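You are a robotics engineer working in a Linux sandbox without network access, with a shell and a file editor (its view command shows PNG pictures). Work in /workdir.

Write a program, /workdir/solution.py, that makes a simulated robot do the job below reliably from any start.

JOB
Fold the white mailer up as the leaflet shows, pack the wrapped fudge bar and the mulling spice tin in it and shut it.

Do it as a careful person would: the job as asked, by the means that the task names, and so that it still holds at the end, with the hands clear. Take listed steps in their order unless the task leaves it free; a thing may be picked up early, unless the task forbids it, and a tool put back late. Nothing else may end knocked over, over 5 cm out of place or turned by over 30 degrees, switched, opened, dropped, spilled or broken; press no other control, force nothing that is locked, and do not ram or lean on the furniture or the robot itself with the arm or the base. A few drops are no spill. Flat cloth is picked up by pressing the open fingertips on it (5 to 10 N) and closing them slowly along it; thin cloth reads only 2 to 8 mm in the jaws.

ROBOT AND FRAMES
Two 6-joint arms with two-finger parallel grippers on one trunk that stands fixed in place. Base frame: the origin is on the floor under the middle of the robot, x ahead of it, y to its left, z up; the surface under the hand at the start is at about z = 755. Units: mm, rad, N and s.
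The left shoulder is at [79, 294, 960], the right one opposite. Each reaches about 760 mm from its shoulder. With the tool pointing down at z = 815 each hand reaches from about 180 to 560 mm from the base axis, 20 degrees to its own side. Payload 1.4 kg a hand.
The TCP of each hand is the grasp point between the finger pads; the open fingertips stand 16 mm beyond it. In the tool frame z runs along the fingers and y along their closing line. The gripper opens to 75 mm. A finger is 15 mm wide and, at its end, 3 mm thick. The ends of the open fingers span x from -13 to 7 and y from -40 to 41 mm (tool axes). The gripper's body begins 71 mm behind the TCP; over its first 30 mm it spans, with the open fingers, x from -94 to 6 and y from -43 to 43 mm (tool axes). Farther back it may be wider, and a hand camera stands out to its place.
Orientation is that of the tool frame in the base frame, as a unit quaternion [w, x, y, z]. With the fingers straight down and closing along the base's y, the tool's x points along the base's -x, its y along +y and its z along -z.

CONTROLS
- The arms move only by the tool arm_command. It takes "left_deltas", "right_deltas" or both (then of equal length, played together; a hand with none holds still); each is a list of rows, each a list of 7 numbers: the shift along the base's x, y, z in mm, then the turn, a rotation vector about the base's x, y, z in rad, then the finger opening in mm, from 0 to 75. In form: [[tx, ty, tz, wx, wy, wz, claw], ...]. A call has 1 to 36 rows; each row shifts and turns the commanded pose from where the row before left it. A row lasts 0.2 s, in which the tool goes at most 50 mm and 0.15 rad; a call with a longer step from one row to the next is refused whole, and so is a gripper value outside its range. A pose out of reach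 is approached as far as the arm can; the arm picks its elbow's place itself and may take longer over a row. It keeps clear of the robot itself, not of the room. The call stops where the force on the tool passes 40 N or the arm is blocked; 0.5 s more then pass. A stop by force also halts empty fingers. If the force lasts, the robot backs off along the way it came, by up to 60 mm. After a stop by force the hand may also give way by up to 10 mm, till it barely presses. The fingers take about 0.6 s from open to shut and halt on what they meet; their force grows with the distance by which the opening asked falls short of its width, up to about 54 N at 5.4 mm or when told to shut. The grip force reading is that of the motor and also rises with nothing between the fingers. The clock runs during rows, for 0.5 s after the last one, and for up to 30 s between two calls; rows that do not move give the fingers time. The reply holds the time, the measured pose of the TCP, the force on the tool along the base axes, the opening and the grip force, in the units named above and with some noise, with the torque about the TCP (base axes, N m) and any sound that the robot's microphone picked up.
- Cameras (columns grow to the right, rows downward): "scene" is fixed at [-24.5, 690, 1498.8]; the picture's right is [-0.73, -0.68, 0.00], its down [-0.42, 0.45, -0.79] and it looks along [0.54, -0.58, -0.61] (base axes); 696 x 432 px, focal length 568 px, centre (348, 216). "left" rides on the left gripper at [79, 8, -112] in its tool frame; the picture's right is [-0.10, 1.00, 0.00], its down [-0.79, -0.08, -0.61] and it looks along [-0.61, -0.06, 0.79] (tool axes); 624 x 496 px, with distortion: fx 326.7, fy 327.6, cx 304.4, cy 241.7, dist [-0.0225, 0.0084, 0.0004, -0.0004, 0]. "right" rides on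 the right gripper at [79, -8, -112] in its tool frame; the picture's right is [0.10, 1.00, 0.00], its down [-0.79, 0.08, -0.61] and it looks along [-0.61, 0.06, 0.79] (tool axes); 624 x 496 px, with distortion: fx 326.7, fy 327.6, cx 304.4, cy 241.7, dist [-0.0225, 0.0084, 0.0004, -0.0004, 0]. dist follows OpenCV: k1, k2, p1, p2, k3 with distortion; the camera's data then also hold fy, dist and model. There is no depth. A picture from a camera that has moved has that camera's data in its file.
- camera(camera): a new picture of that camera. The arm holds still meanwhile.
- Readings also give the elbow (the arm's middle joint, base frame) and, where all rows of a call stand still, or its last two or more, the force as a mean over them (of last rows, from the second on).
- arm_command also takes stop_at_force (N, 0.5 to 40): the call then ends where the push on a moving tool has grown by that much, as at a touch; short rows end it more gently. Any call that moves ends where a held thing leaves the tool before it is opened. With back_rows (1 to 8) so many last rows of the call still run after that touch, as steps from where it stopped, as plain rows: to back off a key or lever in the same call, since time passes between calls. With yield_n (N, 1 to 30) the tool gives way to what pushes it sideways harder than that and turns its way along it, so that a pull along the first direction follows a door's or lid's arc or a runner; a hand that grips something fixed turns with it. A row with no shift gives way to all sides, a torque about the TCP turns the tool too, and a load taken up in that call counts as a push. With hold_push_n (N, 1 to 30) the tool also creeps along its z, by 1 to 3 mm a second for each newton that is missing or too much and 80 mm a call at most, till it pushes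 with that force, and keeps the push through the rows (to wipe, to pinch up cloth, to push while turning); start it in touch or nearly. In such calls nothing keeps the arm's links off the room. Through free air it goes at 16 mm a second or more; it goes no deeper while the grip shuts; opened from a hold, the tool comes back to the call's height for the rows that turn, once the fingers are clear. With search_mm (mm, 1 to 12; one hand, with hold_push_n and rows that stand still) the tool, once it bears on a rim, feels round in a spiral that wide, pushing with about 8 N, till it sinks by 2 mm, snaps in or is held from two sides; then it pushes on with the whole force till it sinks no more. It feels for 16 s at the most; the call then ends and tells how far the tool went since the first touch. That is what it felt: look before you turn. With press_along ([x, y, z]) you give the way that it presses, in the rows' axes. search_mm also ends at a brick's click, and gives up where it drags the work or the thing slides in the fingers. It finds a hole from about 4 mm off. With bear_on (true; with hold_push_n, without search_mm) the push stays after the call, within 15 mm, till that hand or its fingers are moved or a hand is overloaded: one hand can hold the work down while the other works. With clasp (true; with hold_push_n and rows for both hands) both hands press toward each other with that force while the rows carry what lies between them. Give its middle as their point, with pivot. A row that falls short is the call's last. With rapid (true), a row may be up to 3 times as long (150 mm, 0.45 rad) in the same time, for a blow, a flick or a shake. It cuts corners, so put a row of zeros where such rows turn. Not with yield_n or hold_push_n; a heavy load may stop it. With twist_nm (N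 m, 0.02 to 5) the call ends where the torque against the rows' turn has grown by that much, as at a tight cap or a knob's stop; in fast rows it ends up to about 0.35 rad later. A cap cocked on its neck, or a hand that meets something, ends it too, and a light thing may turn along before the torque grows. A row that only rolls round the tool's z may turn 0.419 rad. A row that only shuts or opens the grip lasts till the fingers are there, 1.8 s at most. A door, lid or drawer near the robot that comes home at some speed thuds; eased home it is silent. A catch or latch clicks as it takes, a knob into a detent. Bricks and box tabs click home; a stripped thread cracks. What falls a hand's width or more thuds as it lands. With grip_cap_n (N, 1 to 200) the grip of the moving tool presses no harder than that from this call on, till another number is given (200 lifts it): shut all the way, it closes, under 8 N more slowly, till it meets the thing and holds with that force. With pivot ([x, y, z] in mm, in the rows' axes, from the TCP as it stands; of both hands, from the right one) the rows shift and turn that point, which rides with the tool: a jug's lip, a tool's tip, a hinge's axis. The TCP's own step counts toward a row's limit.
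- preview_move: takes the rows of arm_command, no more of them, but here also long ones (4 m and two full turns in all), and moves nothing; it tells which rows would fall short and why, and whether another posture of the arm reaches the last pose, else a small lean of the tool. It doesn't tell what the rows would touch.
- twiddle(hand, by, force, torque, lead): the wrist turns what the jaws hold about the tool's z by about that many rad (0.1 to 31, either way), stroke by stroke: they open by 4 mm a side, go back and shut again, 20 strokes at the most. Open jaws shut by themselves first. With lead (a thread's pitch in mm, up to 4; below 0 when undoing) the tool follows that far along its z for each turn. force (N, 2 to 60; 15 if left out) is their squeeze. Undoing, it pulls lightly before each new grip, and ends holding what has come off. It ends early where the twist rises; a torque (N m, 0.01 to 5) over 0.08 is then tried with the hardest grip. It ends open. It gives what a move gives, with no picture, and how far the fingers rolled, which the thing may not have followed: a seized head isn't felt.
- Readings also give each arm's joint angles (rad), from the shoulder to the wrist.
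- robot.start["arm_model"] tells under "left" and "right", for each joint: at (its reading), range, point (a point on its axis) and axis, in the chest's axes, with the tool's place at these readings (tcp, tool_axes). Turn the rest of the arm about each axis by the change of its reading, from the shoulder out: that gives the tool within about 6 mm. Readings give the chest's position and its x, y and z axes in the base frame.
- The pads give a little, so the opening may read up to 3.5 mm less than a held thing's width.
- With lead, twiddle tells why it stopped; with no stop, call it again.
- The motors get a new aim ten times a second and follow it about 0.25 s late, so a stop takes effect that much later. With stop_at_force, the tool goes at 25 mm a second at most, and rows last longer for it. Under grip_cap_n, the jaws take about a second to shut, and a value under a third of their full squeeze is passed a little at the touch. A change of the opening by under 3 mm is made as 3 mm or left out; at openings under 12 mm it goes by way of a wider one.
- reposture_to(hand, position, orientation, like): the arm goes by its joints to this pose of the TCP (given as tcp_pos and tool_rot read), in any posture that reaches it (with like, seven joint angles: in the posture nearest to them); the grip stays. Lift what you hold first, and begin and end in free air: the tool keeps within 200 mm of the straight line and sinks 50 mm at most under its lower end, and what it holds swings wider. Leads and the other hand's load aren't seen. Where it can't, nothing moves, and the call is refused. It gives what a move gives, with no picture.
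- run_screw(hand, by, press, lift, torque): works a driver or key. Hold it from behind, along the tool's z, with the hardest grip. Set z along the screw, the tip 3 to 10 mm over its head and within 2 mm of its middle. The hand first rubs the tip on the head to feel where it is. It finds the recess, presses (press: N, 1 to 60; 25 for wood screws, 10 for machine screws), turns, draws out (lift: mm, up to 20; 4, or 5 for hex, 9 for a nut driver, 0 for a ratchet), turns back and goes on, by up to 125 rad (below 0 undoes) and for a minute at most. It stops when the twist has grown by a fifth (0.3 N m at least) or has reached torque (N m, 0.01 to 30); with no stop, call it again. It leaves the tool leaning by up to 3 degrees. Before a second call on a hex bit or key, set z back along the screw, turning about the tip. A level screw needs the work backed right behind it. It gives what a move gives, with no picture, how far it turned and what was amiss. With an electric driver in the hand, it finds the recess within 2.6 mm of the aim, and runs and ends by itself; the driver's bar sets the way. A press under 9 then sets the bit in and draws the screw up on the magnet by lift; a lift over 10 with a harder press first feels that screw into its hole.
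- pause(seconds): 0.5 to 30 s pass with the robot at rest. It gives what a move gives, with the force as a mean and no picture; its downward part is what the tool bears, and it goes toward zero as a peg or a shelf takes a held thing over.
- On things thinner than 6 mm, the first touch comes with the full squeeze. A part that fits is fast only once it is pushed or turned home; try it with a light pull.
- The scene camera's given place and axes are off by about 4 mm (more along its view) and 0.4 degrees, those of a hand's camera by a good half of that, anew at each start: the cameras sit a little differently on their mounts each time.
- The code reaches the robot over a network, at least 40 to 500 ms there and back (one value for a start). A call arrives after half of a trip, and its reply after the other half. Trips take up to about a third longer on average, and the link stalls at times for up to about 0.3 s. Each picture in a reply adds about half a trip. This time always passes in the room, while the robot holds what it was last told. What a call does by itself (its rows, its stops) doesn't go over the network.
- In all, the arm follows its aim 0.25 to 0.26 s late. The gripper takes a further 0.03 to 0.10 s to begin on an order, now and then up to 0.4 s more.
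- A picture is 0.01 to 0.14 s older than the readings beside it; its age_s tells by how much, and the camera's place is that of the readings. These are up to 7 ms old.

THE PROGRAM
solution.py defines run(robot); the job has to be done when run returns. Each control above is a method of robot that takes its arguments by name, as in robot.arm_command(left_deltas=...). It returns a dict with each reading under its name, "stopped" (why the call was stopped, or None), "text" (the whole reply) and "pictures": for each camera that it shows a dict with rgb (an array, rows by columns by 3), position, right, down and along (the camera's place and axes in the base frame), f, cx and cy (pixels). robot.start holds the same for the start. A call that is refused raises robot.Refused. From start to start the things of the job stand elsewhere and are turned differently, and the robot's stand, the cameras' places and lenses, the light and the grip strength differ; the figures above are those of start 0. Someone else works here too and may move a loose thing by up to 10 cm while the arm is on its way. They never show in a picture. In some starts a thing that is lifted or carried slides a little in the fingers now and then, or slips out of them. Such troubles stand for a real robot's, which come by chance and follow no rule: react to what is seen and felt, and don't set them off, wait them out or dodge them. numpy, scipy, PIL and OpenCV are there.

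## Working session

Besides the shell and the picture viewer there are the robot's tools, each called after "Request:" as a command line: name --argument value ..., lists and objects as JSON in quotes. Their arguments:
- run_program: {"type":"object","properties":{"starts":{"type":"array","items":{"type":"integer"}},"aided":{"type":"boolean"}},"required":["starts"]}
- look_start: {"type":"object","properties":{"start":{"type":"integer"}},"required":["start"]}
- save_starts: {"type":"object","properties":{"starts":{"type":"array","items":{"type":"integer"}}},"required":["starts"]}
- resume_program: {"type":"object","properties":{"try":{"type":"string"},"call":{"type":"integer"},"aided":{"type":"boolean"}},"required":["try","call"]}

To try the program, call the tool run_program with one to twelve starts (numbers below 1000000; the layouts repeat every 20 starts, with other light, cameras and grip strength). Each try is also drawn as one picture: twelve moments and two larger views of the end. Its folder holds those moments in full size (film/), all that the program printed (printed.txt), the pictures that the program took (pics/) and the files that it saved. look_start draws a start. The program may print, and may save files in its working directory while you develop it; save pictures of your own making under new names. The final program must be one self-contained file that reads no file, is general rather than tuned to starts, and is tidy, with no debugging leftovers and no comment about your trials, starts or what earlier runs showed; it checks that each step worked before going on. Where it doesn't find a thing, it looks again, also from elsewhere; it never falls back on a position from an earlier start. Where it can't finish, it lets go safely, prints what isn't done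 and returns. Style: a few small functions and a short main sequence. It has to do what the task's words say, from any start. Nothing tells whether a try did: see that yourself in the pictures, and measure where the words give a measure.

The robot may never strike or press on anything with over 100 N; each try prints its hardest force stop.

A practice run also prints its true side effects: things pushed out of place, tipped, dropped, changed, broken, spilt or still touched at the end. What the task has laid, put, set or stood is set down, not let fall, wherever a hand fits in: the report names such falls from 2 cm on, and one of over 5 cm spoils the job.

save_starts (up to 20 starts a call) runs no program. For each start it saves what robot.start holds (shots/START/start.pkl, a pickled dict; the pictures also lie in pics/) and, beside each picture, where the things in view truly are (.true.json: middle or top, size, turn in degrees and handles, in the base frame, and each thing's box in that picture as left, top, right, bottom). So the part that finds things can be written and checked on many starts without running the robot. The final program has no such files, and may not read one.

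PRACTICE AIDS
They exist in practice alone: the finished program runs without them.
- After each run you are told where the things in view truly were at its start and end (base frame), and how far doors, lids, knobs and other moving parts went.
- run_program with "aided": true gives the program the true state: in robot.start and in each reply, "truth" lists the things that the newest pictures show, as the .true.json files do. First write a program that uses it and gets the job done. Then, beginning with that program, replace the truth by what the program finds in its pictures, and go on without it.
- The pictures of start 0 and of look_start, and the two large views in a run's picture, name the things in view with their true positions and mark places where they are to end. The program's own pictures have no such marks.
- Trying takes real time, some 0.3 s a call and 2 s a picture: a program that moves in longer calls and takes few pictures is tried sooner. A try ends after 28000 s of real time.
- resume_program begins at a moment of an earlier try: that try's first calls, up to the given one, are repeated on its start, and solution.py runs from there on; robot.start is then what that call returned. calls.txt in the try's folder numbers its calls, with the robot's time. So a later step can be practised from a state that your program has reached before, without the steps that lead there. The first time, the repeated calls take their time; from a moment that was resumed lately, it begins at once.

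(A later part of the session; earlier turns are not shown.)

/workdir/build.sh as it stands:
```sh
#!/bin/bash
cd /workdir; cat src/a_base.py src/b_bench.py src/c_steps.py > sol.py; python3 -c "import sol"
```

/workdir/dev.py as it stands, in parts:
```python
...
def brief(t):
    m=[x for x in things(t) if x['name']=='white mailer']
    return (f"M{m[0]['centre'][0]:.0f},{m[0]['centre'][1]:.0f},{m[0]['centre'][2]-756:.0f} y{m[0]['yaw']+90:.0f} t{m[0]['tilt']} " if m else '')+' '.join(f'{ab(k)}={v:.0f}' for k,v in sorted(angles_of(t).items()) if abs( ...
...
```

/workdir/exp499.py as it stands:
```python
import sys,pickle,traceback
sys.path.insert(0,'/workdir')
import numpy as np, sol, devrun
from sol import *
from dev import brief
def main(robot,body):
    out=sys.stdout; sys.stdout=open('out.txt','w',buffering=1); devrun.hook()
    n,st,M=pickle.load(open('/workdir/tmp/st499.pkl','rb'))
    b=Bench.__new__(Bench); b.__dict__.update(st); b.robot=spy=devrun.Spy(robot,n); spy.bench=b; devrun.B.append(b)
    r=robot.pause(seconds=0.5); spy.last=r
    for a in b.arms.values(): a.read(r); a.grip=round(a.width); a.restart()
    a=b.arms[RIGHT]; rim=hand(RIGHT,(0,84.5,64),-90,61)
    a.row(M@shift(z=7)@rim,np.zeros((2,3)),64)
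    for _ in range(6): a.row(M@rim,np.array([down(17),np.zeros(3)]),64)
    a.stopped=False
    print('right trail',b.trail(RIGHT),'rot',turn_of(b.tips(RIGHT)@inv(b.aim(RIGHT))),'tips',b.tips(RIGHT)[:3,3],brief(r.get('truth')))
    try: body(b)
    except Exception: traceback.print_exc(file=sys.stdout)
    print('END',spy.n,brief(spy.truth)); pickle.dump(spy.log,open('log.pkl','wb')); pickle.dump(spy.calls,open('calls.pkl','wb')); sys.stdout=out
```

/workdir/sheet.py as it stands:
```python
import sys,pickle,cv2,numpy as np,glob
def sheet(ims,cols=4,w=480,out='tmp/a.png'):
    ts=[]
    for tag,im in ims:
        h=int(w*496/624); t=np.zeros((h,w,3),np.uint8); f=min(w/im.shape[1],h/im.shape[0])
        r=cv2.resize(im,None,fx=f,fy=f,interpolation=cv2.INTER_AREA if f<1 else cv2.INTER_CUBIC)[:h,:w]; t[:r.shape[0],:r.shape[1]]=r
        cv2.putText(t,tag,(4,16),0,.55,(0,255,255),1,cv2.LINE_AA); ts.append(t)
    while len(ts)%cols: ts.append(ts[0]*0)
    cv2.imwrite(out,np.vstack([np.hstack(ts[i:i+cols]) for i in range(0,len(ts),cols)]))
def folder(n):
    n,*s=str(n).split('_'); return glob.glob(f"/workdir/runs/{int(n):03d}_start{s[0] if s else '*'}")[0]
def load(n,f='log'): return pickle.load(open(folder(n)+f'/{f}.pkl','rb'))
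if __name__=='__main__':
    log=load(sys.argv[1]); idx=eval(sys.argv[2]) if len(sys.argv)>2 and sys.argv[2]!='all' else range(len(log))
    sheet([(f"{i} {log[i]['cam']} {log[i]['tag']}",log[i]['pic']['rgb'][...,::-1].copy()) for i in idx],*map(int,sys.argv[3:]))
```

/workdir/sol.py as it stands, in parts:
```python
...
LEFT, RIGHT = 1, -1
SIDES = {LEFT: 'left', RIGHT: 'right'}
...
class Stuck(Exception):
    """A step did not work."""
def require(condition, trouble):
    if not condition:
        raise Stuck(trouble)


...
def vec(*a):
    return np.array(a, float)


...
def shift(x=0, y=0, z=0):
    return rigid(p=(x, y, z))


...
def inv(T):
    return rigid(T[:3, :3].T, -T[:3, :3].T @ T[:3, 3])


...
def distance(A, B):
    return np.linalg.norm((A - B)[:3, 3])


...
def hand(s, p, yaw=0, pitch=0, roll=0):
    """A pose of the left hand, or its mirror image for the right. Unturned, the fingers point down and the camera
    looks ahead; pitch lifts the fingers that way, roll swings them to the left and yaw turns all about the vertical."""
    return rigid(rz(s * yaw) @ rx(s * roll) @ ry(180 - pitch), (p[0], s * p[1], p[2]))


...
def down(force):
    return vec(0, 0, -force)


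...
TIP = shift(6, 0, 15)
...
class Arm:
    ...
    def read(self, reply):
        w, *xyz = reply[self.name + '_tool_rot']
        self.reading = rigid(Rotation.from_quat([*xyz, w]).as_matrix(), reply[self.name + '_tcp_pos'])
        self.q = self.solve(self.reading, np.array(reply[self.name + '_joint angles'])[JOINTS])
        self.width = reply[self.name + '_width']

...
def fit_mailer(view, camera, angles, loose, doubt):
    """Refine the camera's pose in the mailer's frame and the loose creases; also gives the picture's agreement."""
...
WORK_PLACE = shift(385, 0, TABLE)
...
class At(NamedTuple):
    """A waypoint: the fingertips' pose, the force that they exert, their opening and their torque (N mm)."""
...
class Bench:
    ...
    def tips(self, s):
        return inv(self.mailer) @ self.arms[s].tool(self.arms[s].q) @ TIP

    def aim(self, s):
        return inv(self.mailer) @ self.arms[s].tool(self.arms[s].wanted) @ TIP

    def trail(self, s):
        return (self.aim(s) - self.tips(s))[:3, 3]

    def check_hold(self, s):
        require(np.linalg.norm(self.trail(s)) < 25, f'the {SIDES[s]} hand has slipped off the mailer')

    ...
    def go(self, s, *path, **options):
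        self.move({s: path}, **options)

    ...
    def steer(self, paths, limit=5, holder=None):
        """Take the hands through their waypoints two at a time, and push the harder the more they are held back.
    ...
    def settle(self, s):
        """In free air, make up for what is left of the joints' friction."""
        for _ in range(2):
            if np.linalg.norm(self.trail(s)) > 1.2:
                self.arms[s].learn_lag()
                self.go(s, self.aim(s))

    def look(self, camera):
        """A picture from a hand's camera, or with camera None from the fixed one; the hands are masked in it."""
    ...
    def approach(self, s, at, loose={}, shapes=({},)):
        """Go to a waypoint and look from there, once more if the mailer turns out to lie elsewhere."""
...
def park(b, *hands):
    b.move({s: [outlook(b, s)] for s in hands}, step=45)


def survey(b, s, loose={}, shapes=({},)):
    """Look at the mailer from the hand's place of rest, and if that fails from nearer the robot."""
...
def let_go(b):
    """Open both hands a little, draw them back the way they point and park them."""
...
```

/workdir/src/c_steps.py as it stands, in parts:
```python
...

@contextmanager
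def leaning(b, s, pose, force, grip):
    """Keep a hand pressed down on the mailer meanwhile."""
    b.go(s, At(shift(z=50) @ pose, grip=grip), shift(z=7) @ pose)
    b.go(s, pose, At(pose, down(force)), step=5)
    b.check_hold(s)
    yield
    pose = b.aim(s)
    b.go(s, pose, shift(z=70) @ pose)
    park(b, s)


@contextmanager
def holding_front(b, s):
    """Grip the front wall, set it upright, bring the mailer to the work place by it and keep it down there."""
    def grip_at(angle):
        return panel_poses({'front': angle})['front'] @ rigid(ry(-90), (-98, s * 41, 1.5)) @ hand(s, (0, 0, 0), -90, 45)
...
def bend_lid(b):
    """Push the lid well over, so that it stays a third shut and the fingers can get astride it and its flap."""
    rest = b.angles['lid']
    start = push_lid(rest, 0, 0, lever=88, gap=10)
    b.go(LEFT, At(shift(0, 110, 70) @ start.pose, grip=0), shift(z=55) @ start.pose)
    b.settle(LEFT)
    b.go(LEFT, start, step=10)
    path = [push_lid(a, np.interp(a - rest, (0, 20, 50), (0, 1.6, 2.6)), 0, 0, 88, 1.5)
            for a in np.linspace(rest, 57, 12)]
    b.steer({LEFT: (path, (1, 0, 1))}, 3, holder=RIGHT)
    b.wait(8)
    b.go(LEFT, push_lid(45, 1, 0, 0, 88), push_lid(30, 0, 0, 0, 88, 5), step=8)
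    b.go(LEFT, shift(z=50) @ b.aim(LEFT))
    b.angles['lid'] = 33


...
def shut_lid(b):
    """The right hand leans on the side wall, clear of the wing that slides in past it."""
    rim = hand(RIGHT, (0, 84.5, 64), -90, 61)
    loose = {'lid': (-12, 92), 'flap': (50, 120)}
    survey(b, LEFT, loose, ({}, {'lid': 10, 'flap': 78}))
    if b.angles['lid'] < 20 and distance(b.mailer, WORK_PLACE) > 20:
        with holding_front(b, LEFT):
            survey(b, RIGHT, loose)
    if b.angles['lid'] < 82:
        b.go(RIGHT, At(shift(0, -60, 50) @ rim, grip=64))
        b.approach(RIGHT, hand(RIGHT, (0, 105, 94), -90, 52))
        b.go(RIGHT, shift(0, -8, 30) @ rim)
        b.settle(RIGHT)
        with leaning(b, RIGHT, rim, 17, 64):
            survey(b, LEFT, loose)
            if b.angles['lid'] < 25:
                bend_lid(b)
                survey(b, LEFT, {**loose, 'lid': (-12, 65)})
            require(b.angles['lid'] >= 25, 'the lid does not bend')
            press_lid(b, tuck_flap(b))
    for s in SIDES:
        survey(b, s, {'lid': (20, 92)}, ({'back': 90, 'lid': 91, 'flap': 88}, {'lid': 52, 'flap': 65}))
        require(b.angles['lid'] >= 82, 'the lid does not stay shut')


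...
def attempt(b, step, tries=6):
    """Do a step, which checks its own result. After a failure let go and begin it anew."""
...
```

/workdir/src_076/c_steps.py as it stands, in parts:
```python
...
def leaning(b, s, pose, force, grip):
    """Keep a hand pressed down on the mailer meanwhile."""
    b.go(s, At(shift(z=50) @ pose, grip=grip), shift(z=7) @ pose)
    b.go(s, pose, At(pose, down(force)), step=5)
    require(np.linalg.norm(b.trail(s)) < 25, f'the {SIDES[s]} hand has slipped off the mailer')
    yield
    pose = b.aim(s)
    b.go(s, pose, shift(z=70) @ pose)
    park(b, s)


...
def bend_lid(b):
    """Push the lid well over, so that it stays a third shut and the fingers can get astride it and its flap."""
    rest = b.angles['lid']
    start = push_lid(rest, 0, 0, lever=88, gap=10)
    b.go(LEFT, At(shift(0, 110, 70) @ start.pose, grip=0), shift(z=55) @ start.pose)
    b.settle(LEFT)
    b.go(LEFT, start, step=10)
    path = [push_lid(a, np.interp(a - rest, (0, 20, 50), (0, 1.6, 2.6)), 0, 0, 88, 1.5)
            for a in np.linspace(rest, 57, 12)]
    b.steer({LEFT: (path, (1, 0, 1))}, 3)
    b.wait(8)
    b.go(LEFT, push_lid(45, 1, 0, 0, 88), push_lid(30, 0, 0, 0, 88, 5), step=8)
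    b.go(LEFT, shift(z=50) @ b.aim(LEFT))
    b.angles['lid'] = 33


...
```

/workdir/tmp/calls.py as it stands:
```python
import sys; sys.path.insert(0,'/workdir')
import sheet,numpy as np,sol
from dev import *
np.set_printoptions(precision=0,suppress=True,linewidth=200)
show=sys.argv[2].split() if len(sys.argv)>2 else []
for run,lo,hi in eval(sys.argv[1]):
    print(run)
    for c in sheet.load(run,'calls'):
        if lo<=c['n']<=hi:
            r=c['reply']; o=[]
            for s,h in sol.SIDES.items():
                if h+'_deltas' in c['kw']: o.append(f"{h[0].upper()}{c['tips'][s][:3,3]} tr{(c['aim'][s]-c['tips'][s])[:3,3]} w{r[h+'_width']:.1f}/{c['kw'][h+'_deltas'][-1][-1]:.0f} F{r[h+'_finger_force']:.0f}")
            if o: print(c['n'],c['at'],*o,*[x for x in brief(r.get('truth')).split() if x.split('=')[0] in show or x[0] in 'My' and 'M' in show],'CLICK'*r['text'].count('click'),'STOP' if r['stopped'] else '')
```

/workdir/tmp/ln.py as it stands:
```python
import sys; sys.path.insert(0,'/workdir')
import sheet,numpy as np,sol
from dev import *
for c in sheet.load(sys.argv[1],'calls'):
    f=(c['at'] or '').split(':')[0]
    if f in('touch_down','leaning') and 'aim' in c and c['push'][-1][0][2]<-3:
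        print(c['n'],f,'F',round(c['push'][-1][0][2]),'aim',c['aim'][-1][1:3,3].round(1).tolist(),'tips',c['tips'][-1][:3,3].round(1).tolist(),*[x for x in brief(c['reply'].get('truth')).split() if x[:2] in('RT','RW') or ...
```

```bash
cd /workdir; cp runs/076_start213/solution.py solution.py; d=$(ls -d runs/*_start213 | tail -1); echo $d; grep -v '^ #' $d/out.txt | cut -c1-150; python3 tmp/ln.py $((10#${d:5:3}))_213
```

```text
runs/082_start213
right trail [4. 4. 6.] rot [-1.  2. -1.] tips [ -5. -89.  58.] M397,-1,0 y0 t0 back=90 flap=80 front=89 LO=90 LT=80 LW=93 lid=-1 RFE=90 RI=98 RO=90 RT
Trouble the right hand has slipped off the mailer
Trouble: the right hand has slipped off the mailer
Trouble: the right hand has slipped off the mailer
Trouble: the right hand has slipped off the mailer
Trouble: the right hand has slipped off the mailer
  STOP 675 leaning:862 stopped in row 4 (right hand): the force on the tool passed its limit at 40 N (the reading
Trouble: stopped in row 4 (right hand): the force on the tool passed its limit at 40 N (the readings are from after the stop); the commanded pose is n
Trouble: the right hand has slipped off the mailer
False
END 696 M389,6,0 y1 t0 back=90 flap=68 front=89 LBE=90 LFE=90 LI=99 LO=90 LT=80 LW=93 lid=13 RI=99 RO=90 RT=80 RW=91
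508 touch_down F -6 aim [-83.3, 64.0] tips [-0.4, -84.5, 62.7] M397,0,0 RT=81 RW=91
510 touch_down F -6 aim [-84.4, 64.0] tips [-2.7, -86.4, 62.8] M397,0,0 RT=81 RW=91
511 leaning F -17 aim [-84.4, 64.0] tips [-3.6, -89.3, 58.6] M397,0,0 RT=81 RW=91
520 touch_down F -6 aim [-83.3, 61.5] tips [-1.3, -83.7, 62.3] M397,0,0 RT=81 RW=92
522 touch_down F -6 aim [-84.9, 61.5] tips [-0.5, -86.3, 62.6] M397,0,0 RT=81 RW=91
523 leaning F -17 aim [-84.9, 61.5] tips [-3.2, -89.6, 57.7] M397,0,0 RT=81 RW=91
534 touch_down F -6 aim [-83.3, 66.0] tips [-2.1, -85.2, 62.8] M397,1,0 RT=81 RW=91
535 leaning F -17 aim [-83.3, 66.0] tips [-4.5, -86.7, 59.3] M397,1,0 RT=81 RW=91
546 touch_down F -6 aim [-83.3, 59.5] tips [-0.8, -82.1, 63.1] M397,1,0 RT=81 RW=93
548 touch_down F -6 aim [-85.3, 59.5] tips [0.2, -84.9, 62.4] M397,1,0 RT=81 RW=91
550 touch_down F -6 aim [-86.1, 59.5] tips [0.9, -86.9, 62.3] M397,1,0 RT=81 RW=91
551 leaning F -17 aim [-86.1, 59.5] tips [-39.4, -119.8, 6.5] M397,2,0 RT=81 RW=91
565 touch_down F -6 aim [-83.3, 64.0] tips [-1.5, -84.2, 63.3] M397,3,0 RT=81 RW=91
567 touch_down F -6 aim [-84.5, 64.0] tips [-1.7, -85.9, 62.8] M398,3,0 RT=81 RW=91
568 leaning F -17 aim [-84.5, 64.0] tips [-4.7, -89.0, 58.6] M398,3,0 RT=81 RW=91
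590 touch_down F -6 aim [-83.3, 64.0] tips [-2.0, -85.1, 63.2] M392,4,0 RT=81 RW=91
591 leaning F -17 aim [-83.3, 64.0] tips [-4.1, -87.3, 59.0] M392,4,0 RT=81 RW=91
628 touch_down F -6 aim [-83.3, 64.0] tips [-1.1, -84.7, 62.9] M394,-2,0 RT=81 RW=91
630 touch_down F -6 aim [-84.2, 64.0] tips [0.2, -86.9, 62.6] M395,-1,0 RT=81 RW=91
631 leaning F -17 aim [-84.2, 64.0] tips [-7.0, -95.6, 49.9] M395,-1,0 RT=81 RW=91
653 touch_down F -6 aim [-83.3, 64.0] tips [-0.9, -84.7, 63.6] M390,1,0 RT=81 RW=91
655 touch_down F -6 aim [-84.2, 64.0] tips [0.3, -86.4, 63.9] M390,2,0 RT=81 RW=91
656 leaning F -17 aim [-84.2, 64.0] tips [-46.8, -119.8, 8.9] M390,2,0 RT=80 RW=91
668 touch_down F -6 aim [-83.3, 64.0] tips [-0.3, -84.3, 63.5] M390,2,0 RT=80 RW=91
670 touch_down F -6 aim [-84.5, 64.0] tips [-0.8, -87.2, 63.2] M390,3,0 RT=80 RW=91
672 touch_down F -6 aim [-83.6, 64.0] tips [-0.3, -83.7, 63.2] M390,3,0 RT=80 RW=91
674 touch_down F -6 aim [-85.2, 64.0] tips [0.7, -86.5, 63.0] M390,3,0 RT=81 RW=91
675 leaning F -17 aim [-85.2, 64.0] tips [-43.3, -117.0, 10.6] M389,4,0 RT=80 RW=91
689 touch_down F -6 aim [-83.3, 64.0] tips [-0.4, -82.9, 63.2] M389,6,0 RT=80 RW=91
691 touch_down F -6 aim [-85.3, 64.0] tips [-0.8, -85.2, 63.0] M390,6,0 RT=80 RW=91
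692 leaning F -17 aim [-85.3, 64.0] tips [-45.8, -122.0, 7.8] M389,6,0 RT=80 RW=91
```

```bash
cd /workdir; cp src_076/c_steps.py src/c_steps.py; python3 - <<'E'
p='src/c_steps.py'; s=open(p).read()
s=s.replace("""    require(np.linalg.norm(b.trail(s)) < 25, f'the {SIDES[s]} hand has slipped off the mailer')
""",'    b.check_hold(s)\n')
s=s.replace("b.steer({LEFT: (path, (1, 0, 1))}, 3)","b.steer({LEFT: (path, (1, 0, 1))}, 3, holder=RIGHT)")
old="""    if b.angles['lid'] < 82:
        b.go(RIGHT, At(shift(0, -60, 50)"""
assert old in s
s=s.replace(old,"""    if b.angles['lid'] < 20 and distance(b.mailer, WORK_PLACE) > 20:
        with holding_front(b, LEFT):
            survey(b, RIGHT, loose)
"""+old)
open(p,'w').write(s)
E
./build.sh; diff sol.py runs/076_start213/solution.py | grep -c '^[<>]'; sed -n '/^def locate/,/^def /p;/^def down/,/^$/p' src/a_base.py
cat > solution.py <<'E'
import sys
sys.path.insert(0,'/workdir')
import exp499,devrun,sol
from sol import *
def seen(b,tag):
    v=b.look(RIGHT); cam=inv(b.mailer)@v.pose
    try:
        pose,_,score=fit_mailer(v,cam,b.angles,{}); t=(pose@inv(b.arms[RIGHT].mount)@TIP)[:3,3].round(1).tolist()
    except Exception as e: t,score=repr(e)[:40],0
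    print('  ',tag,'read',b.tips(RIGHT)[:3,3].round(1).tolist(),'seen',t,round(score,2),*[x for x in devrun.brief(b.robot.truth).split() if x[:2] in('RT','RW') or x[0]=='M'])
def body(b):
    p=b.aim(RIGHT); b.go(RIGHT,p,shift(z=70)@p); park(b,RIGHT)
    for y,inward in ((84.5,0),(84.5,3.5),(86,3.5),(87.5,3.5),(86,6),(87.5,6),(89,6)):
        print('aim',y,'inward',inward)
        rim = hand(RIGHT, (0, y, 64), -90, 61); F=vec(0,inward,-17)
        b.go(RIGHT, At(shift(0, -60, 50) @ rim, grip=64))
        b.approach(RIGHT, hand(RIGHT, (0, 105, 94), -90, 52))
        b.go(RIGHT, shift(0, -8, 30) @ rim)
        b.settle(RIGHT)
        b.go(RIGHT, shift(z=50) @ rim, shift(z=7) @ rim); seen(b,'free')
        b.go(RIGHT, rim, At(rim,F/3), step=5); seen(b,'light')
        b.go(RIGHT, At(rim,F)); seen(b,'full')
        if np.linalg.norm(b.trail(RIGHT))>25: let_go(b)
        else: b.go(RIGHT,rim,shift(z=70)@rim)
def run(robot): exp499.main(robot,body)
E
grep -n "^def fit_mailer" -A12 src/a_base.py
```

```text
17
def down(force):
    return vec(0, 0, -force)

def locate(view, mailer, shapes, loose, doubt=1):
    """The camera's pose in the mailer's frame and the creases' angles, beginning with each of the shapes that it may
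    have. The search widens till the picture agrees."""
    guess, fits = inv(mailer) @ view.pose, []
    for span, enough in ((0, 0.82), (32, 0.65), (128, 0.5)):
        for angles in shapes:
            camera = search_place(view, guess, angles, span)[1] if span else guess
            fits.append(fit_mailer(view, camera, angles, loose, doubt))
            if loose:
                camera = fits[-1][0]
                fits.append(fit_mailer(view, camera, search_angles(view, camera, angles, loose), loose, doubt))
        *best, agreement = max(fits, key=lambda fit: fit[2])
        if agreement > enough:
            return best
    raise Stuck('the mailer is not in sight')


def ear_angle(view, mailer, angles, name):
494:def fit_mailer(view, camera, angles, loose, doubt):
495-    """Refine the camera's pose in the mailer's frame and the loose creases; also gives the picture's agreement."""
496-    def state(x):
497-        moved = {name: angles[name] + d for name, d in zip(loose, x[6:])}
498-        return nudged(camera, x, apply(camera, (0, 0, 140))), {**angles, **moved}
499-
500-    def shape(x):
501-        pose, now = state(x)
502-        shown = edges_in_sight(pose[:3, 3], now)
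503-
504-        def place(x):
505-            pose, now = state(x)
506-            return apply(inv(pose), folded(shown, now))
```

```bash
cd /workdir; sed -i 's/fit_mailer(v,cam,b.angles,{})/fit_mailer(v,cam,b.angles,{},1)/' solution.py; python3 -c "import ast;ast.parse(open('solution.py').read())"
```

```text
(no output)
```

Request:
resume_program --try "076_start213" --call 499 --aided true

```text
start 213: the program ran to its end; ended at 1138 s after 98 calls; force stops 0; side effects: none; picture: runs/083_start213/film.png
truly, at the start (base frame, mm): white mailer middle [425.0, 30.0, 756.0], turned -90.0 degrees; wrapped fudge bar middle [556.0, 348.0, 764.0], turned -9.0 degrees; white mailer inside top [429.0, 30.0, 758.0], turned -90.0 degrees; mulling spice tin middle [565.0, -311.0, 764.0], turned -96.0 degrees; white mailer left front ear middle [342.0, 139.0, 756.0], turned to -0.0 degrees (shut 90.0, open 0.0); white mailer right front ear middle [342.0, -79.0, 756.0], turned to -0.0 degrees (shut 90.0, open 0.0); white mailer right wall top middle [425.0, -123.0, 756.0], turned to 0.0 degrees (shut 90.0, open 0.0); white mailer right inner wall middle [425.0, -156.0, 756.0], turned to 0.0 degrees (shut 90.0, open 0.0); white mailer right outer wall middle [425.0, -89.0, 756.0], turned to -0.0 degrees (shut 90.0, open 0.0); white mailer left outer wall middle [425.0, 149.0, 756.0], turned to -0.0 degrees (shut 90.0, open 0.0); white mailer front wall middle [341.0, 30.0, 756.0], turned to 0.0 degrees (shut 90.0, open 0.0); white mailer left wall top middle [425.0, 183.0, 756.0], turned to 0.0 degrees (shut 90.0, open 0.0); white mailer left inner wall middle [425.0, 216.0, 756.0], turned to 0.0 degrees (shut 90.0, open 0.0); white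 mailer right back ear middle [508.0, -79.0, 756.0], turned to 0.0 degrees (shut 90.0, open 0.0); white mailer left back ear middle [508.0, 139.0, 756.0], turned to 0.0 degrees (shut 90.0, open 0.0); white mailer back wall middle [510.0, 30.0, 756.0], turned to -0.0 degrees (shut 90.0, open 0.0)
truly, at the end (base frame, mm): white mailer middle [396.0, 3.0, 756.0], turned -91.0 degrees; wrapped fudge bar middle [399.0, 33.0, 767.0], turned -2.0 degrees; white mailer inside top [400.0, 3.0, 758.0], turned -91.0 degrees; mulling spice tin middle [398.0, -28.0, 767.0], turned 178.0 degrees; white mailer left lid wing middle [431.0, 78.0, 871.0], turned to 92.9 degrees (shut 90.0, open 0.0); white mailer right lid wing middle [427.0, -74.0, 871.0], turned to 91.1 degrees (shut 90.0, open 0.0); white mailer left wall top middle [398.0, 88.0, 818.0], turned to 80.3 degrees (shut 90.0, open 0.0); white mailer tuck flap middle [426.0, 2.0, 927.0], turned to 79.7 degrees (shut 90.0, open 0.0); white mailer right wall top middle [394.0, -82.0, 818.0], turned to 80.3 degrees (shut 90.0, open 0.0); white mailer left outer wall middle [398.0, 92.0, 787.0], turned to 89.6 degrees (shut 90.0, open 0.0); white mailer left inner wall middle [398.0, 84.0, 789.0], turned to 98.9 degrees (shut 90.0, open 0.0); white mailer left front ear middle [367.0, 89.0, 786.0], turned to 89.5 degrees (shut 90.0, open 0.0); white mailer lid middle [451.0, 2.0, 870.0], turned to -0.7 degrees (shut 90.0, open 0.0); white mailer right outer wall middle [394.0, -85.0, 787.0], turned to 89.6 degrees (shut 90.0, open 0.0); white mailer right inner wall middle [394.0, -78.0, 789.0], turned to 98.9 degrees (shut 90.0, open 0.0); white mailer right front ear middle [363.0, -81.0, 786.0], turned to 89.8 degrees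 (shut 90.0, open 0.0)
truly, parts that move: white mailer left front ear turns from 90 (shut) to 0 (open) degrees: -0 at the start, -0 to 89.5 on the way, 89.5 at the end; white mailer right front ear turns from 90 (shut) to 0 (open) degrees: -0 at the start, -0 to 90 on the way, 89.8 at the end; white mailer right wall top turns from 90 (shut) to 0 (open) degrees: 0 at the start, 0 to 80.8 on the way, 80.3 at the end; white mailer right inner wall turns from 90 (shut) to 0 (open) degrees: 0 at the start, 0 to 98.9 on the way, 98.9 at the end; white mailer right outer wall turns from 90 (shut) to 0 (open) degrees: -0 at the start, -0 to 90.4 on the way, 89.6 at the end; white mailer left outer wall turns from 90 (shut) to 0 (open) degrees: -0 at the start, -0 to 89.6 on the way, 89.6 at the end; white mailer front wall turns from 90 (shut) to 0 (open) degrees: 0 at the start, 0 to 89.5 on the way, 89.5 at the end; white mailer left wall top turns from 90 (shut) to 0 (open) degrees: 0 at the start, 0 to 80.3 on the way, 80.3 at the end
```

```bash
cd /workdir; cp runs/076_start213/solution.py solution.py; d=$(ls -d runs/*_start213 | tail -1); echo $d; cut -c1-150 $d/out.txt
```

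```text
runs/083_start213
right trail [4. 4. 6.] rot [-1.  2. -1.] tips [ -5. -89.  58.] M397,-1,0 y0 t0 back=90 flap=80 front=89 LO=90 LT=80 LW=93 lid=-1 RFE=90 RI=98 RO=90 RT
aim 84.5 inward 0
 #0 504 None R 0.74 0.74 M382,-4,-1 d-0,-1 err-15,-4,-1 h0
   free read [0.6, -86.1, 70.3] seen [0.4, -87.4, 71.1] 0.8 M397,0,0 RT=81 RW=91
   light read [-1.2, -87.5, 62.2] seen [-1.2, -88.2, 63.5] 0.76 M397,0,0 RT=81 RW=91
   full read [-49.0, -124.0, 7.4] seen [-48.4, -124.0, 7.2] 0.84 M397,1,0 RT=81 RW=91
aim 84.5 inward 3.5
 #4 519 None R 0.82 M381,-2,-1 d-1,2 err-16,-3,0 h-0
   free read [-0.8, -87.0, 68.7] seen [-0.5, -87.4, 69.5] 0.78 M397,1,0 RT=81 RW=91
   light read [-2.9, -85.4, 62.7] seen [-1.5, -87.6, 64.8] 0.7 M397,1,0 RT=81 RW=91
   full read [-6.2, -86.9, 59.0] seen [-4.0, -85.4, 58.6] 0.46 M397,1,0 RT=81 RW=91
aim 86 inward 3.5
 #8 530 None R 0.83 M381,-2,-1 d0,-0 err-16,-3,-0 h0
   free read [0.8, -86.5, 71.0] seen [1.0, -86.4, 71.1] 0.83 M397,1,0 RT=81 RW=91
   light read [-2.2, -86.8, 63.1] seen [-0.8, -89.0, 64.7] 0.8 M397,1,0 RT=81 RW=91
   full read [-5.4, -87.7, 59.1] seen [-2.9, -86.6, 58.3] 0.4 M397,1,0 RT=81 RW=91
aim 87.5 inward 3.5
 #12 543 None R 0.82 0.82 M381,-2,-1 d-0,-0 err-16,-3,0 h0
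   free read [-1.1, -89.9, 70.6] seen [-0.5, -90.0, 71.1] 0.8 M397,1,0 RT=81 RW=91
   light read [-4.0, -90.2, 60.5] seen [-3.1, -90.4, 62.7] 0.78 M397,1,0 RT=81 RW=91
   full read [-49.4, -119.8, 7.8] seen [-47.7, -120.6, 7.7] 0.81 M396,2,0 RT=80 RW=91
aim 86 inward 6
 #16 559 None R 0.78 0.78 M381,-0,-2 d-0,2 err-15,-2,-1 h0
   free read [0.9, -88.1, 71.3] seen [1.5, -88.1, 71.5] 0.81 M396,2,0 RT=80 RW=91
   light read [-1.0, -87.7, 63.3] seen [-0.8, -86.5, 64.3] 0.74 M396,2,0 RT=80 RW=91
   full read [-3.2, -88.1, 58.8] seen [0.0, -87.8, 57.3] 0.45 M396,2,0 RT=80 RW=91
aim 87.5 inward 6
 #20 570 None R 0.78 0.79 M381,0,-2 d1,0 err-15,-3,-1 h0
   free read [1.3, -87.9, 71.0] seen [2.0, -88.3, 71.4] 0.76 M396,3,0 RT=80 RW=91
   light read [-0.3, -88.2, 62.8] seen [1.5, -91.2, 64.0] 0.78 M396,3,0 RT=80 RW=91
   full read [-2.9, -88.6, 58.8] seen [0.3, -88.4, 58.2] 0.45 M396,3,0 RT=80 RW=91
aim 89 inward 6
 #24 583 None R 0.78 0.78 M381,0,-2 d-1,0 err-15,-3,-1 h-0
   free read [0.8, -91.5, 70.1] seen [1.3, -91.5, 70.6] 0.76 M396,3,0 RT=80 RW=91
   light read [-10.6, -96.8, 50.7] seen [-9.6, -97.4, 51.4] 0.83 M396,3,0 RT=80 RW=91
   full read [-48.9, -114.7, 12.5] seen [-48.2, -114.0, 12.2] 0.84 M396,3,0 RT=80 RW=91
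END 596 M396,3,0 y-1 t0 flap=80 front=90 LI=99 LO=90 LT=80 LW=93 lid=-1 RFE=90 RI=99 RO=90 RT=80 RW=91
```

```bash
cd /workdir; python3 - <<'E'
import re
p='src/c_steps.py'; s=open(p).read()
old=s[s.index("@contextmanager\ndef leaning"):s.index("    yield\n")]
new='''@contextmanager
def leaning(b, s, pose, force, grip, line=None):
    """Keep a hand pressed on the mailer meanwhile. The soft arm drifts as it takes up the load: given a line (a value
    of y), the hand is set down anew until its fingertips rest on it."""
    b.go(s, At(shift(z=50) @ pose, grip=grip), shift(z=7) @ pose)
    for _ in range(6):
        b.go(s, pose, At(pose, force), step=5)
        b.check_hold(s)
        miss = 0 if line is None else line - b.tips(s)[1, 3]
        if abs(miss) < 1.2:
            break
        pose = shift(y=np.clip(0.6 * miss, -2, 2)) @ pose
        b.go(s, b.aim(s), shift(z=30) @ pose, shift(z=7) @ pose)
    else:
        raise Stuck(f'the {SIDES[s]} hand does not come to rest where it should')
'''
s=s.replace(old,new)
s,n=re.subn(r"(with leaning\(b, RIGHT, hand\(.*\)), (\d+), (\d+)\):",r"\1, down(\2), \3):",s); assert n==3
s=s.replace("with leaning(b, RIGHT, rim, 17, 64):","with leaning(b, RIGHT, rim, vec(0, 4.5, -17), 64, line=-86.8):")
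s=s.replace("(0, 84.5, 64), -90, 61)","(0, 85, 64), -90, 61)")
s=s.replace('''"""The right hand leans on the side wall, clear of the wing that slides in past it."""''','''"""The right hand leans on the side wall's narrow top, clear of the wing that slides in past it. That top slopes
    outward, so the hand pushes a little inward too."""''')
open(p,'w').write(s)
E
./build.sh; diff runs/076_start213/solution.py sol.py
cat > solution.py <<'E'
import sys
sys.path.insert(0,'/workdir')
import exp499,devrun,sol
from sol import *
def body(b):
    p=b.aim(RIGHT); b.go(RIGHT,p,shift(z=70)@p); park(b,RIGHT)
    tuck=sol.tuck_flap; n=[0]
    def tuck2(b):
        n[0]+=1
        if n[0]<3:
            bend_lid(b); raise Stuck('on purpose')
        return tuck(b)
    sol.tuck_flap=tuck2
    print(attempt(b,shut_lid))
def run(robot): exp499.main(robot,body)
E
cat > tmp/ln.py <<'E'
import sys; sys.path.insert(0,'/workdir')
import sheet,numpy as np,sol
from dev import *
cs=sheet.load(sys.argv[1],'calls')
for c,d in zip(cs,cs[1:]):
    f=(c['at'] or '').split(':')[0]
    if 'aim' in c and c['push'][-1][0][2]<-12 and abs(c['aim'][-1][2,3]-64)<3 and (f=='leaning' or 'right_deltas' in d['kw'] or f=='bend_lid' and 'seconds' in c['kw']):
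        print(c['n'],f,'aim',c['aim'][-1][1,3].round(1),'tips',c['tips'][-1][:3,3].round(1).tolist(),*[x for x in brief(c['reply'].get('truth')).split() if x[:2] in('RT','RW','li') or x[0] in'My'])
E
```

```text
632a633,635
>     def check_hold(self, s):
>         require(np.linalg.norm(self.trail(s)) < 25, f'the {SIDES[s]} hand has slipped off the mailer')
> 
656c659
<     def steer(self, paths, limit=5):
---
>     def steer(self, paths, limit=5, holder=None):
658c661,662
<         paths maps a hand to its waypoints and to the axes along which it makes up for that."""
---
>         paths maps a hand to its waypoints and to the axes along which it makes up for that.
>         It stops if the holder, a hand that leans on the mailer, slips off."""
662a667,668
>             if holder:
>                 self.check_hold(holder)
838,839c844,846
< def leaning(b, s, pose, force, grip):
<     """Keep a hand pressed down on the mailer meanwhile."""
---
> def leaning(b, s, pose, force, grip, line=None):
>     """Keep a hand pressed on the mailer meanwhile. The soft arm drifts as it takes up the load: given a line (a value
>     of y), the hand is set down anew until its fingertips rest on it."""
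841,842c848,857
<     b.go(s, pose, At(pose, down(force)), step=5)
<     require(np.linalg.norm(b.trail(s)) < 25, f'the {SIDES[s]} hand has slipped off the mailer')
---
>     for _ in range(6):
>         b.go(s, pose, At(pose, force), step=5)
>         b.check_hold(s)
>         miss = 0 if line is None else line - b.tips(s)[1, 3]
>         if abs(miss) < 1.2:
>             break
>         pose = shift(y=np.clip(0.6 * miss, -2, 2)) @ pose
>         b.go(s, b.aim(s), shift(z=30) @ pose, shift(z=7) @ pose)
>     else:
>         raise Stuck(f'the {SIDES[s]} hand does not come to rest where it should')
958c973
<         with leaning(b, RIGHT, hand(RIGHT, (-10, 30, 3), -80, 35), 15, 0):
---
>         with leaning(b, RIGHT, hand(RIGHT, (-10, 30, 3), -80, 35), down(15), 0):
1001c1016
<         with leaning(b, RIGHT, hand(RIGHT, (-10, 160, 3), -90, 38), 22, 75):
---
>         with leaning(b, RIGHT, hand(RIGHT, (-10, 160, 3), -90, 38), down(22), 75):
1026c1041
<     with leaning(b, RIGHT, hand(RIGHT, (5, 178, 3), -90, 38), 22, 75):
---
>     with leaning(b, RIGHT, hand(RIGHT, (5, 178, 3), -90, 38), down(22), 75):
1475c1490
<     b.steer({LEFT: (path, (1, 0, 1))}, 3)
---
>     b.steer({LEFT: (path, (1, 0, 1))}, 3, holder=RIGHT)
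1506,1507c1521,1523
<     """The right hand leans on the side wall, clear of the wing that slides in past it."""
<     rim = hand(RIGHT, (0, 84.5, 64), -90, 61)
---
>     """The right hand leans on the side wall's narrow top, clear of the wing that slides in past it. That top slopes
>     outward, so the hand pushes a little inward too."""
>     rim = hand(RIGHT, (0, 85, 64), -90, 61)
1509a1526,1528
>     if b.angles['lid'] < 20 and distance(b.mailer, WORK_PLACE) > 20:
>         with holding_front(b, LEFT):
>             survey(b, RIGHT, loose)
1515c1534
<         with leaning(b, RIGHT, rim, 17, 64):
---
>         with leaning(b, RIGHT, rim, vec(0, 4.5, -17), 64, line=-86.8):
```

Request:
resume_program --try "076_start213" --call 499 --aided true

```text
start 213: the program ran to its end; ended at 1227 s after 112 calls; force stops 0; side effects: none; picture: runs/084_start213/film.png
truly, at the start (base frame, mm): white mailer middle [425.0, 30.0, 756.0], turned -90.0 degrees; wrapped fudge bar middle [556.0, 348.0, 764.0], turned -9.0 degrees; white mailer inside top [429.0, 30.0, 758.0], turned -90.0 degrees; mulling spice tin middle [565.0, -311.0, 764.0], turned -96.0 degrees; white mailer left front ear middle [342.0, 139.0, 756.0], turned to -0.0 degrees (shut 90.0, open 0.0); white mailer right front ear middle [342.0, -79.0, 756.0], turned to -0.0 degrees (shut 90.0, open 0.0); white mailer right wall top middle [425.0, -123.0, 756.0], turned to 0.0 degrees (shut 90.0, open 0.0); white mailer right inner wall middle [425.0, -156.0, 756.0], turned to 0.0 degrees (shut 90.0, open 0.0); white mailer right outer wall middle [425.0, -89.0, 756.0], turned to -0.0 degrees (shut 90.0, open 0.0); white mailer left outer wall middle [425.0, 149.0, 756.0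], turned to -0.0 degrees (shut 90.0, open 0.0); white mailer front wall middle [341.0, 30.0, 756.0], turned to 0.0 degrees (shut 90.0, open 0.0); white mailer left wall top middle [425.0, 183.0, 756.0], turned to 0.0 degrees (shut 90.0, open 0.0); white mailer left inner wall middle [425.0, 216.0, 756.0], turned to 0.0 degrees (shut 90.0, open 0.0); white mailer right back ear middle [508.0, -79.0, 756.0], turned to 0.0 degrees (shut 90.0, open 0.0); white mailer left back ear middle [508.0, 139.0, 756.0], turned to 0.0 degrees (shut 90.0, open 0.0); white mailer back wall middle [510.0, 30.0, 756.0], turned to -0.0 degrees (shut 90.0, open 0.0)
truly, at the end (base frame, mm): white mailer middle [396.0, 8.0, 756.0], turned -91.0 degrees; white mailer left wall top middle [397.0, 93.0, 818.0], turned to 80.3 degrees (shut 90.0, open 0.0); white mailer right wall top middle [394.0, -77.0, 818.0], turned to 80.6 degrees (shut 90.0, open 0.0); white mailer left lid wing middle [398.0, 84.0, 793.0], turned to 92.8 degrees (shut 90.0, open 0.0); white mailer left outer wall middle [397.0, 96.0, 787.0], turned to 89.6 degrees (shut 90.0, open 0.0); white mailer right lid wing middle [395.0, -69.0, 793.0], turned to 91.1 degrees (shut 90.0, open 0.0); white mailer left inner wall middle [397.0, 89.0, 789.0], turned to 98.9 degrees (shut 90.0, open 0.0); white mailer right outer wall middle [394.0, -81.0, 787.0], turned to 89.6 degrees (shut 90.0, open 0.0); white mailer right inner wall middle [394.0, -74.0, 789.0], turned to 98.6 degrees (shut 90.0, open 0.0); white mailer lid middle [396.0, 8.0, 815.0], turned to 91.1 degrees (shut 90.0, open 0.0); white mailer tuck flap middle [344.0, 9.0, 786.0], turned to 88.5 degrees (shut 90.0, open 0.0); white mailer front wall middle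 [341.0, 9.0, 787.0], turned to 89.2 degrees (shut 90.0, open 0.0); white mailer back wall middle [449.0, 7.0, 787.0], turned to 91.2 degrees (shut 90.0, open 0.0); leaflet middle [805.0, 284.0, 888.0], turned -86.0 degrees
truly, parts that move: white mailer left front ear turns from 90 (shut) to 0 (open) degrees: -0 at the start, -0 to 89.5 on the way, 89.5 at the end; white mailer right front ear turns from 90 (shut) to 0 (open) degrees: -0 at the start, -0 to 90.1 on the way, 89.7 at the end; white mailer right wall top turns from 90 (shut) to 0 (open) degrees: 0 at the start, 0 to 80.9 on the way, 80.6 at the end; white mailer right inner wall turns from 90 (shut) to 0 (open) degrees: 0 at the start, 0 to 98.7 on the way, 98.6 at the end; white mailer right outer wall turns from 90 (shut) to 0 (open) degrees: -0 at the start, -0 to 90.4 on the way, 89.6 at the end; white mailer left outer wall turns from 90 (shut) to 0 (open) degrees: -0 at the start, -0 to 89.6 on the way, 89.6 at the end; white mailer front wall turns from 90 (shut) to 0 (open) degrees: 0 at the start, 0 to 89.7 on the way, 89.2 at the end; white mailer left wall top turns from 90 (shut) to 0 (open) degrees: 0 at the start, 0 to 80.3 on the way, 80.3 at the end
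```

```bash
cd /workdir; cp runs/076_start213/solution.py solution.py; d=$(ls -d runs/*_start213 | tail -1); echo $d; grep -v '^ #' $d/out.txt | cut -c1-150; python3 tmp/ln.py $((10#${d:5:3}))_213
```

```text
runs/084_start213
right trail [4. 4. 6.] rot [-1.  2. -1.] tips [ -5. -89.  58.] M397,-1,0 y0 t0 back=90 flap=80 front=89 LO=90 LT=80 LW=93 lid=-1 RFE=90 RI=98 RO=90 RT
Trouble: on purpose
Trouble: on purpose
True
END 610 M396,8,0 y-1 t0 back=91 flap=88 front=89 LI=99 LO=90 LT=80 LW=93 lid=91 RI=99 RO=90 RT=81 RW=91
511 leaning aim -85.0 tips [-4.4, -86.5, 59.0] M397,0,0 y0 lid=-1 RT=81 RW=91
524 bend_lid aim -86.2 tips [-6.2, -86.9, 58.9] M396,0,0 y0 lid=56 RT=81 RW=91
538 bend_lid aim -84.2 tips [-7.8, -84.5, 59.0] M395,1,0 y0 lid=58 RT=81 RW=91
541 let_go aim -84.2 tips [-8.0, -84.5, 59.1] M395,1,0 y0 lid=34 RT=81 RW=91
554 leaning aim -85.0 tips [-4.1, -86.5, 58.5] M395,2,0 y-1 lid=34 RT=81 RW=91
567 bend_lid aim -84.4 tips [-6.5, -85.2, 58.6] M394,3,0 y-1 lid=58 RT=81 RW=91
570 let_go aim -84.4 tips [-6.6, -85.0, 58.7] M394,3,0 y-1 lid=34 RT=81 RW=91
581 leaning aim -85.0 tips [-6.0, -84.4, 59.6] M395,7,0 y-1 lid=33 RT=81 RW=91
583 leaning aim -86.4 tips [-4.0, -85.3, 59.4] M395,7,0 y-1 lid=33 RT=81 RW=91
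585 leaning aim -87.3 tips [-5.1, -85.6, 59.5] M396,7,0 y-1 lid=33 RT=81 RW=91
587 leaning aim -88.1 tips [-5.1, -85.8, 59.1] M396,7,0 y-1 lid=33 RT=81 RW=91
604 press_lid aim -87.0 tips [-8.4, -84.4, 59.0] M395,8,0 y-1 lid=91 RT=81 RW=91
```

```bash
cd /workdir; python3 tmp/calls.py "[('84_213',567,610)]" "lid M" | cut -c1-110; grep '^ #' runs/084_start213/out.txt | tail -9 | cut -c1-120
```

```text
84_213
568 bend_lid:1492 L[ 16.   2. 140.] tr[ 1. -2.  2.] w0.0/0 F41 M394,3,0 y-1 lid=34  
569 bend_lid:1493 L[ 17.   2. 190.] tr[-0. -2.  3.] w0.0/0 F40 M394,3,0 y-1 lid=34  
570 let_go:789 L[ -9. 156. 189.] tr[-1. -6.  1.] w0.0/0 F40 M394,3,0 y-1 lid=34  
571 let_go:786 R[ -5. -86.  59.] tr[-2.  1. -0.] w75.0/75 F0 M395,7,0 y-1 lid=33  
572 let_go:787 R[  -8. -146.   94.] tr[ 1. -0. -0.] w75.0/75 F0 M395,7,0 y-1 lid=33  
573 let_go:789 R[ -12. -150.  190.] tr[2. 0. 0.] w0.0/0 F42 M395,7,0 y-1 lid=33  
574 shut_lid:1525 L[ -9. 156. 189.] tr[-1. -6.  1.] w0.0/0 F41 M395,7,0 y-1 lid=33  
576 shut_lid:1530 R[  -1. -145.  112.] tr[ 1. -0.  2.] w64.0/64 F0 M395,7,0 y-1 lid=33  
577 shut_lid:1531 R[   1. -103.   94.] tr[-1. -2.  0.] w64.0/64 F0 M395,7,0 y-1 lid=33  
579 shut_lid:1532 R[ -0. -94.  93.] tr[0. 1. 1.] w64.0/64 F0 M395,7,0 y-1 lid=33  
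580 leaning:847 R[ -1. -84.  70.] tr[ 1. -1.  1.] w64.0/64 F0 M395,7,0 y-1 lid=33  
581 leaning:849 R[ -6. -84.  60.] tr[ 6. -1.  4.] w64.0/64 F0 M395,7,0 y-1 lid=33  
582 leaning:855 R[  2. -85.  71.] tr[-2. -1. -0.] w64.0/64 F0 M396,7,0 y-1 lid=33  
583 leaning:849 R[ -4. -85.  59.] tr[ 4. -1.  5.] w64.0/64 F0 M395,7,0 y-1 lid=33  
584 leaning:855 R[  1. -86.  70.] tr[-1. -1.  1.] w64.0/64 F0 M396,7,0 y-1 lid=33  
585 leaning:849 R[ -5. -86.  60.] tr[ 5. -2.  4.] w64.0/64 F1 M396,7,0 y-1 lid=33  
586 leaning:855 R[  0. -86.  71.] tr[-0. -2.  0.] w64.0/64 F0 M396,7,0 y-1 lid=33  
587 leaning:849 R[ -5. -86.  59.] tr[ 5. -2.  5.] w64.0/64 F0 M396,7,0 y-1 lid=33  
588 shut_lid:1535 L[-10. 154. 190.] tr[-0. -4.  0.] w0.0/0 F40 M396,7,0 y-1 lid=33  
590 tuck_flap:1501 L[-19.   2. 177.] tr[ 0. -2. -1.] w74.1/74 F0 M396,7,0 y-1 lid=33  
591 tuck_flap:1502 L[-18.   1. 176.] tr[-0. -1. -0.] w74.1/74 F0 M395,7,0 y-1 lid=33  
592 tuck_flap:1503 L[-28.   1. 115.] tr[-3. -1.  1.] w74.3/74 F0 M395,7,0 y-1 lid=46  
593 tuck_flap:1507 L[-25.   2. 116.] tr[ 2. -2.  1.] w57.2/57 F0 M395,7,0 y-1 lid=49  
594 tuck_flap:1507 L[-19.   3. 111.] tr[-1. -3.  2.] w49.6/50 F1 M395,7,0 y-1 lid=51  
595 tuck_flap:1507 L[-14.   4. 110.] tr[-2. -4. -0.] w43.9/44 F2 M395,7,0 y-1 lid=52  
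596 tuck_flap:1507 L[-14.   4. 106.] tr[ 1. -4.  2.] w38.8/38 F1 M395,7,0 y-1 lid=53  
597 tuck_flap:1507 L[-12.   4. 103.] tr[-5. -4. -1.] w38.8/38 F1 M395,7,0 y-1 lid=52  
598 tuck_flap:1507 L[-13.   3.  97.] tr[-8. -3. -4.] w38.4/38 F1 M395,7,0 y-1 lid=53  
599 tuck_flap:1507 L[-19.   2.  88.] tr[-5. -2. -3.] w38.8/38 F3 M395,7,0 y-1 lid=60  
600 tuck_flap:1507 L[-23.   2.  81.] tr[-3. -2.  0.] w38.4/38 F3 M395,7,0 y-1 lid=67  
601 press_lid:1514 L[-37.   5.  66.] tr[-6. -5. -0.] w57.2/57 F0 M395,8,0 y-1 lid=91  
603 press_lid:1516 L[-41.   6. 115.] tr[-2. -6.  0.] w57.2/57 F0 M395,8,0 y-1 lid=91  
604 press_lid:1517 L[ -9. 155. 188.] tr[-1. -5.  2.] w0.0/0 F46 M395,8,0 y-1 lid=91  
605 leaning:860 R[ -4. -86. 134.] tr[ 1. -1. -0.] w64.0/64 F0 M396,8,0 y-1 lid=91  
606 leaning:861 R[ -10. -149.  189.] tr[ 0. -1.  1.] w0.0/0 F45 M396,8,0 y-1 lid=91  
607 shut_lid:1542 L[ -9. 155. 189.] tr[-1. -5.  1.] w0.0/0 F45 M396,8,0 y-1 lid=91  
609 shut_lid:1542 R[  -9. -149.  189.] tr[-1. -1.  1.] w0.0/0 F45 M396,8,0 y-1 lid=91  
 #3 528 shut_lid:1538 L 0.69 0.70 0.70 0.70 M382,-4,-0 d0,-2 err-14,-5,-0 h4 lid=36/32 flap=76/80
 #4 546 shut_lid:1525 L 0.66 0.62 0.46 0.67 0.66 0.62 0.47 0.64 M380,-1,-1 d-2,3 err-15,-3,-0 h2 lid=35/34 flap=77/80
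 #5 549 shut_lid:1531 R 0.75 0.75 M380,-1,-1 d-0,-0 err-15,-3,-0 h-0
 #6 556 shut_lid:1535 L 0.68 0.68 0.66 0.66 M380,-2,-0 d-0,-1 err-15,-4,1 h4 lid=36/34 flap=77/80
 #7 575 shut_lid:1525 L 0.65 0.65 0.42 0.63 0.58 0.59 0.32 0.44 0.58 0.59 0.21 0.22 M379,1,-1 d-1,3 err-16,-6,0 h4 lid=3
 #8 578 shut_lid:1531 R 0.76 0.76 M380,4,-1 d1,3 err-15,-3,-0 h-0
 #9 589 shut_lid:1535 L 0.69 0.69 0.69 0.69 M382,3,-1 d2,-1 err-14,-4,-0 h4 lid=36/33 flap=77/80
 #10 608 shut_lid:1542 L 0.80 0.79 0.51 0.68 0.72 0.80 0.51 0.68 M381,9,-1 d-1,5 err-15,1,-0 h2 lid=89/91
 #11 610 shut_lid:1542 R 0.89 0.90 0.64 0.82 M380,8,-1 d-1,-1 err-16,-0,-0 h0 lid=86/91
```

```bash
cd /workdir; ./build.sh; cp sol.py solution.py; mkdir -p src_085; cp src/*.py src_085/; python3 -m pyflakes solution.py 2>&1 | head; awk 'length>120' solution.py | wc -l; timeout 300 python3 fake.py r 0 2>&1 | tail -4; ls runs | grep -E 'start(24|25)[0-9]' ; grep -c devrun solution.py
```

```text
python3.13: No module named pyflakes
0
start 0 calls 326 rows 2047
  limits
0
```

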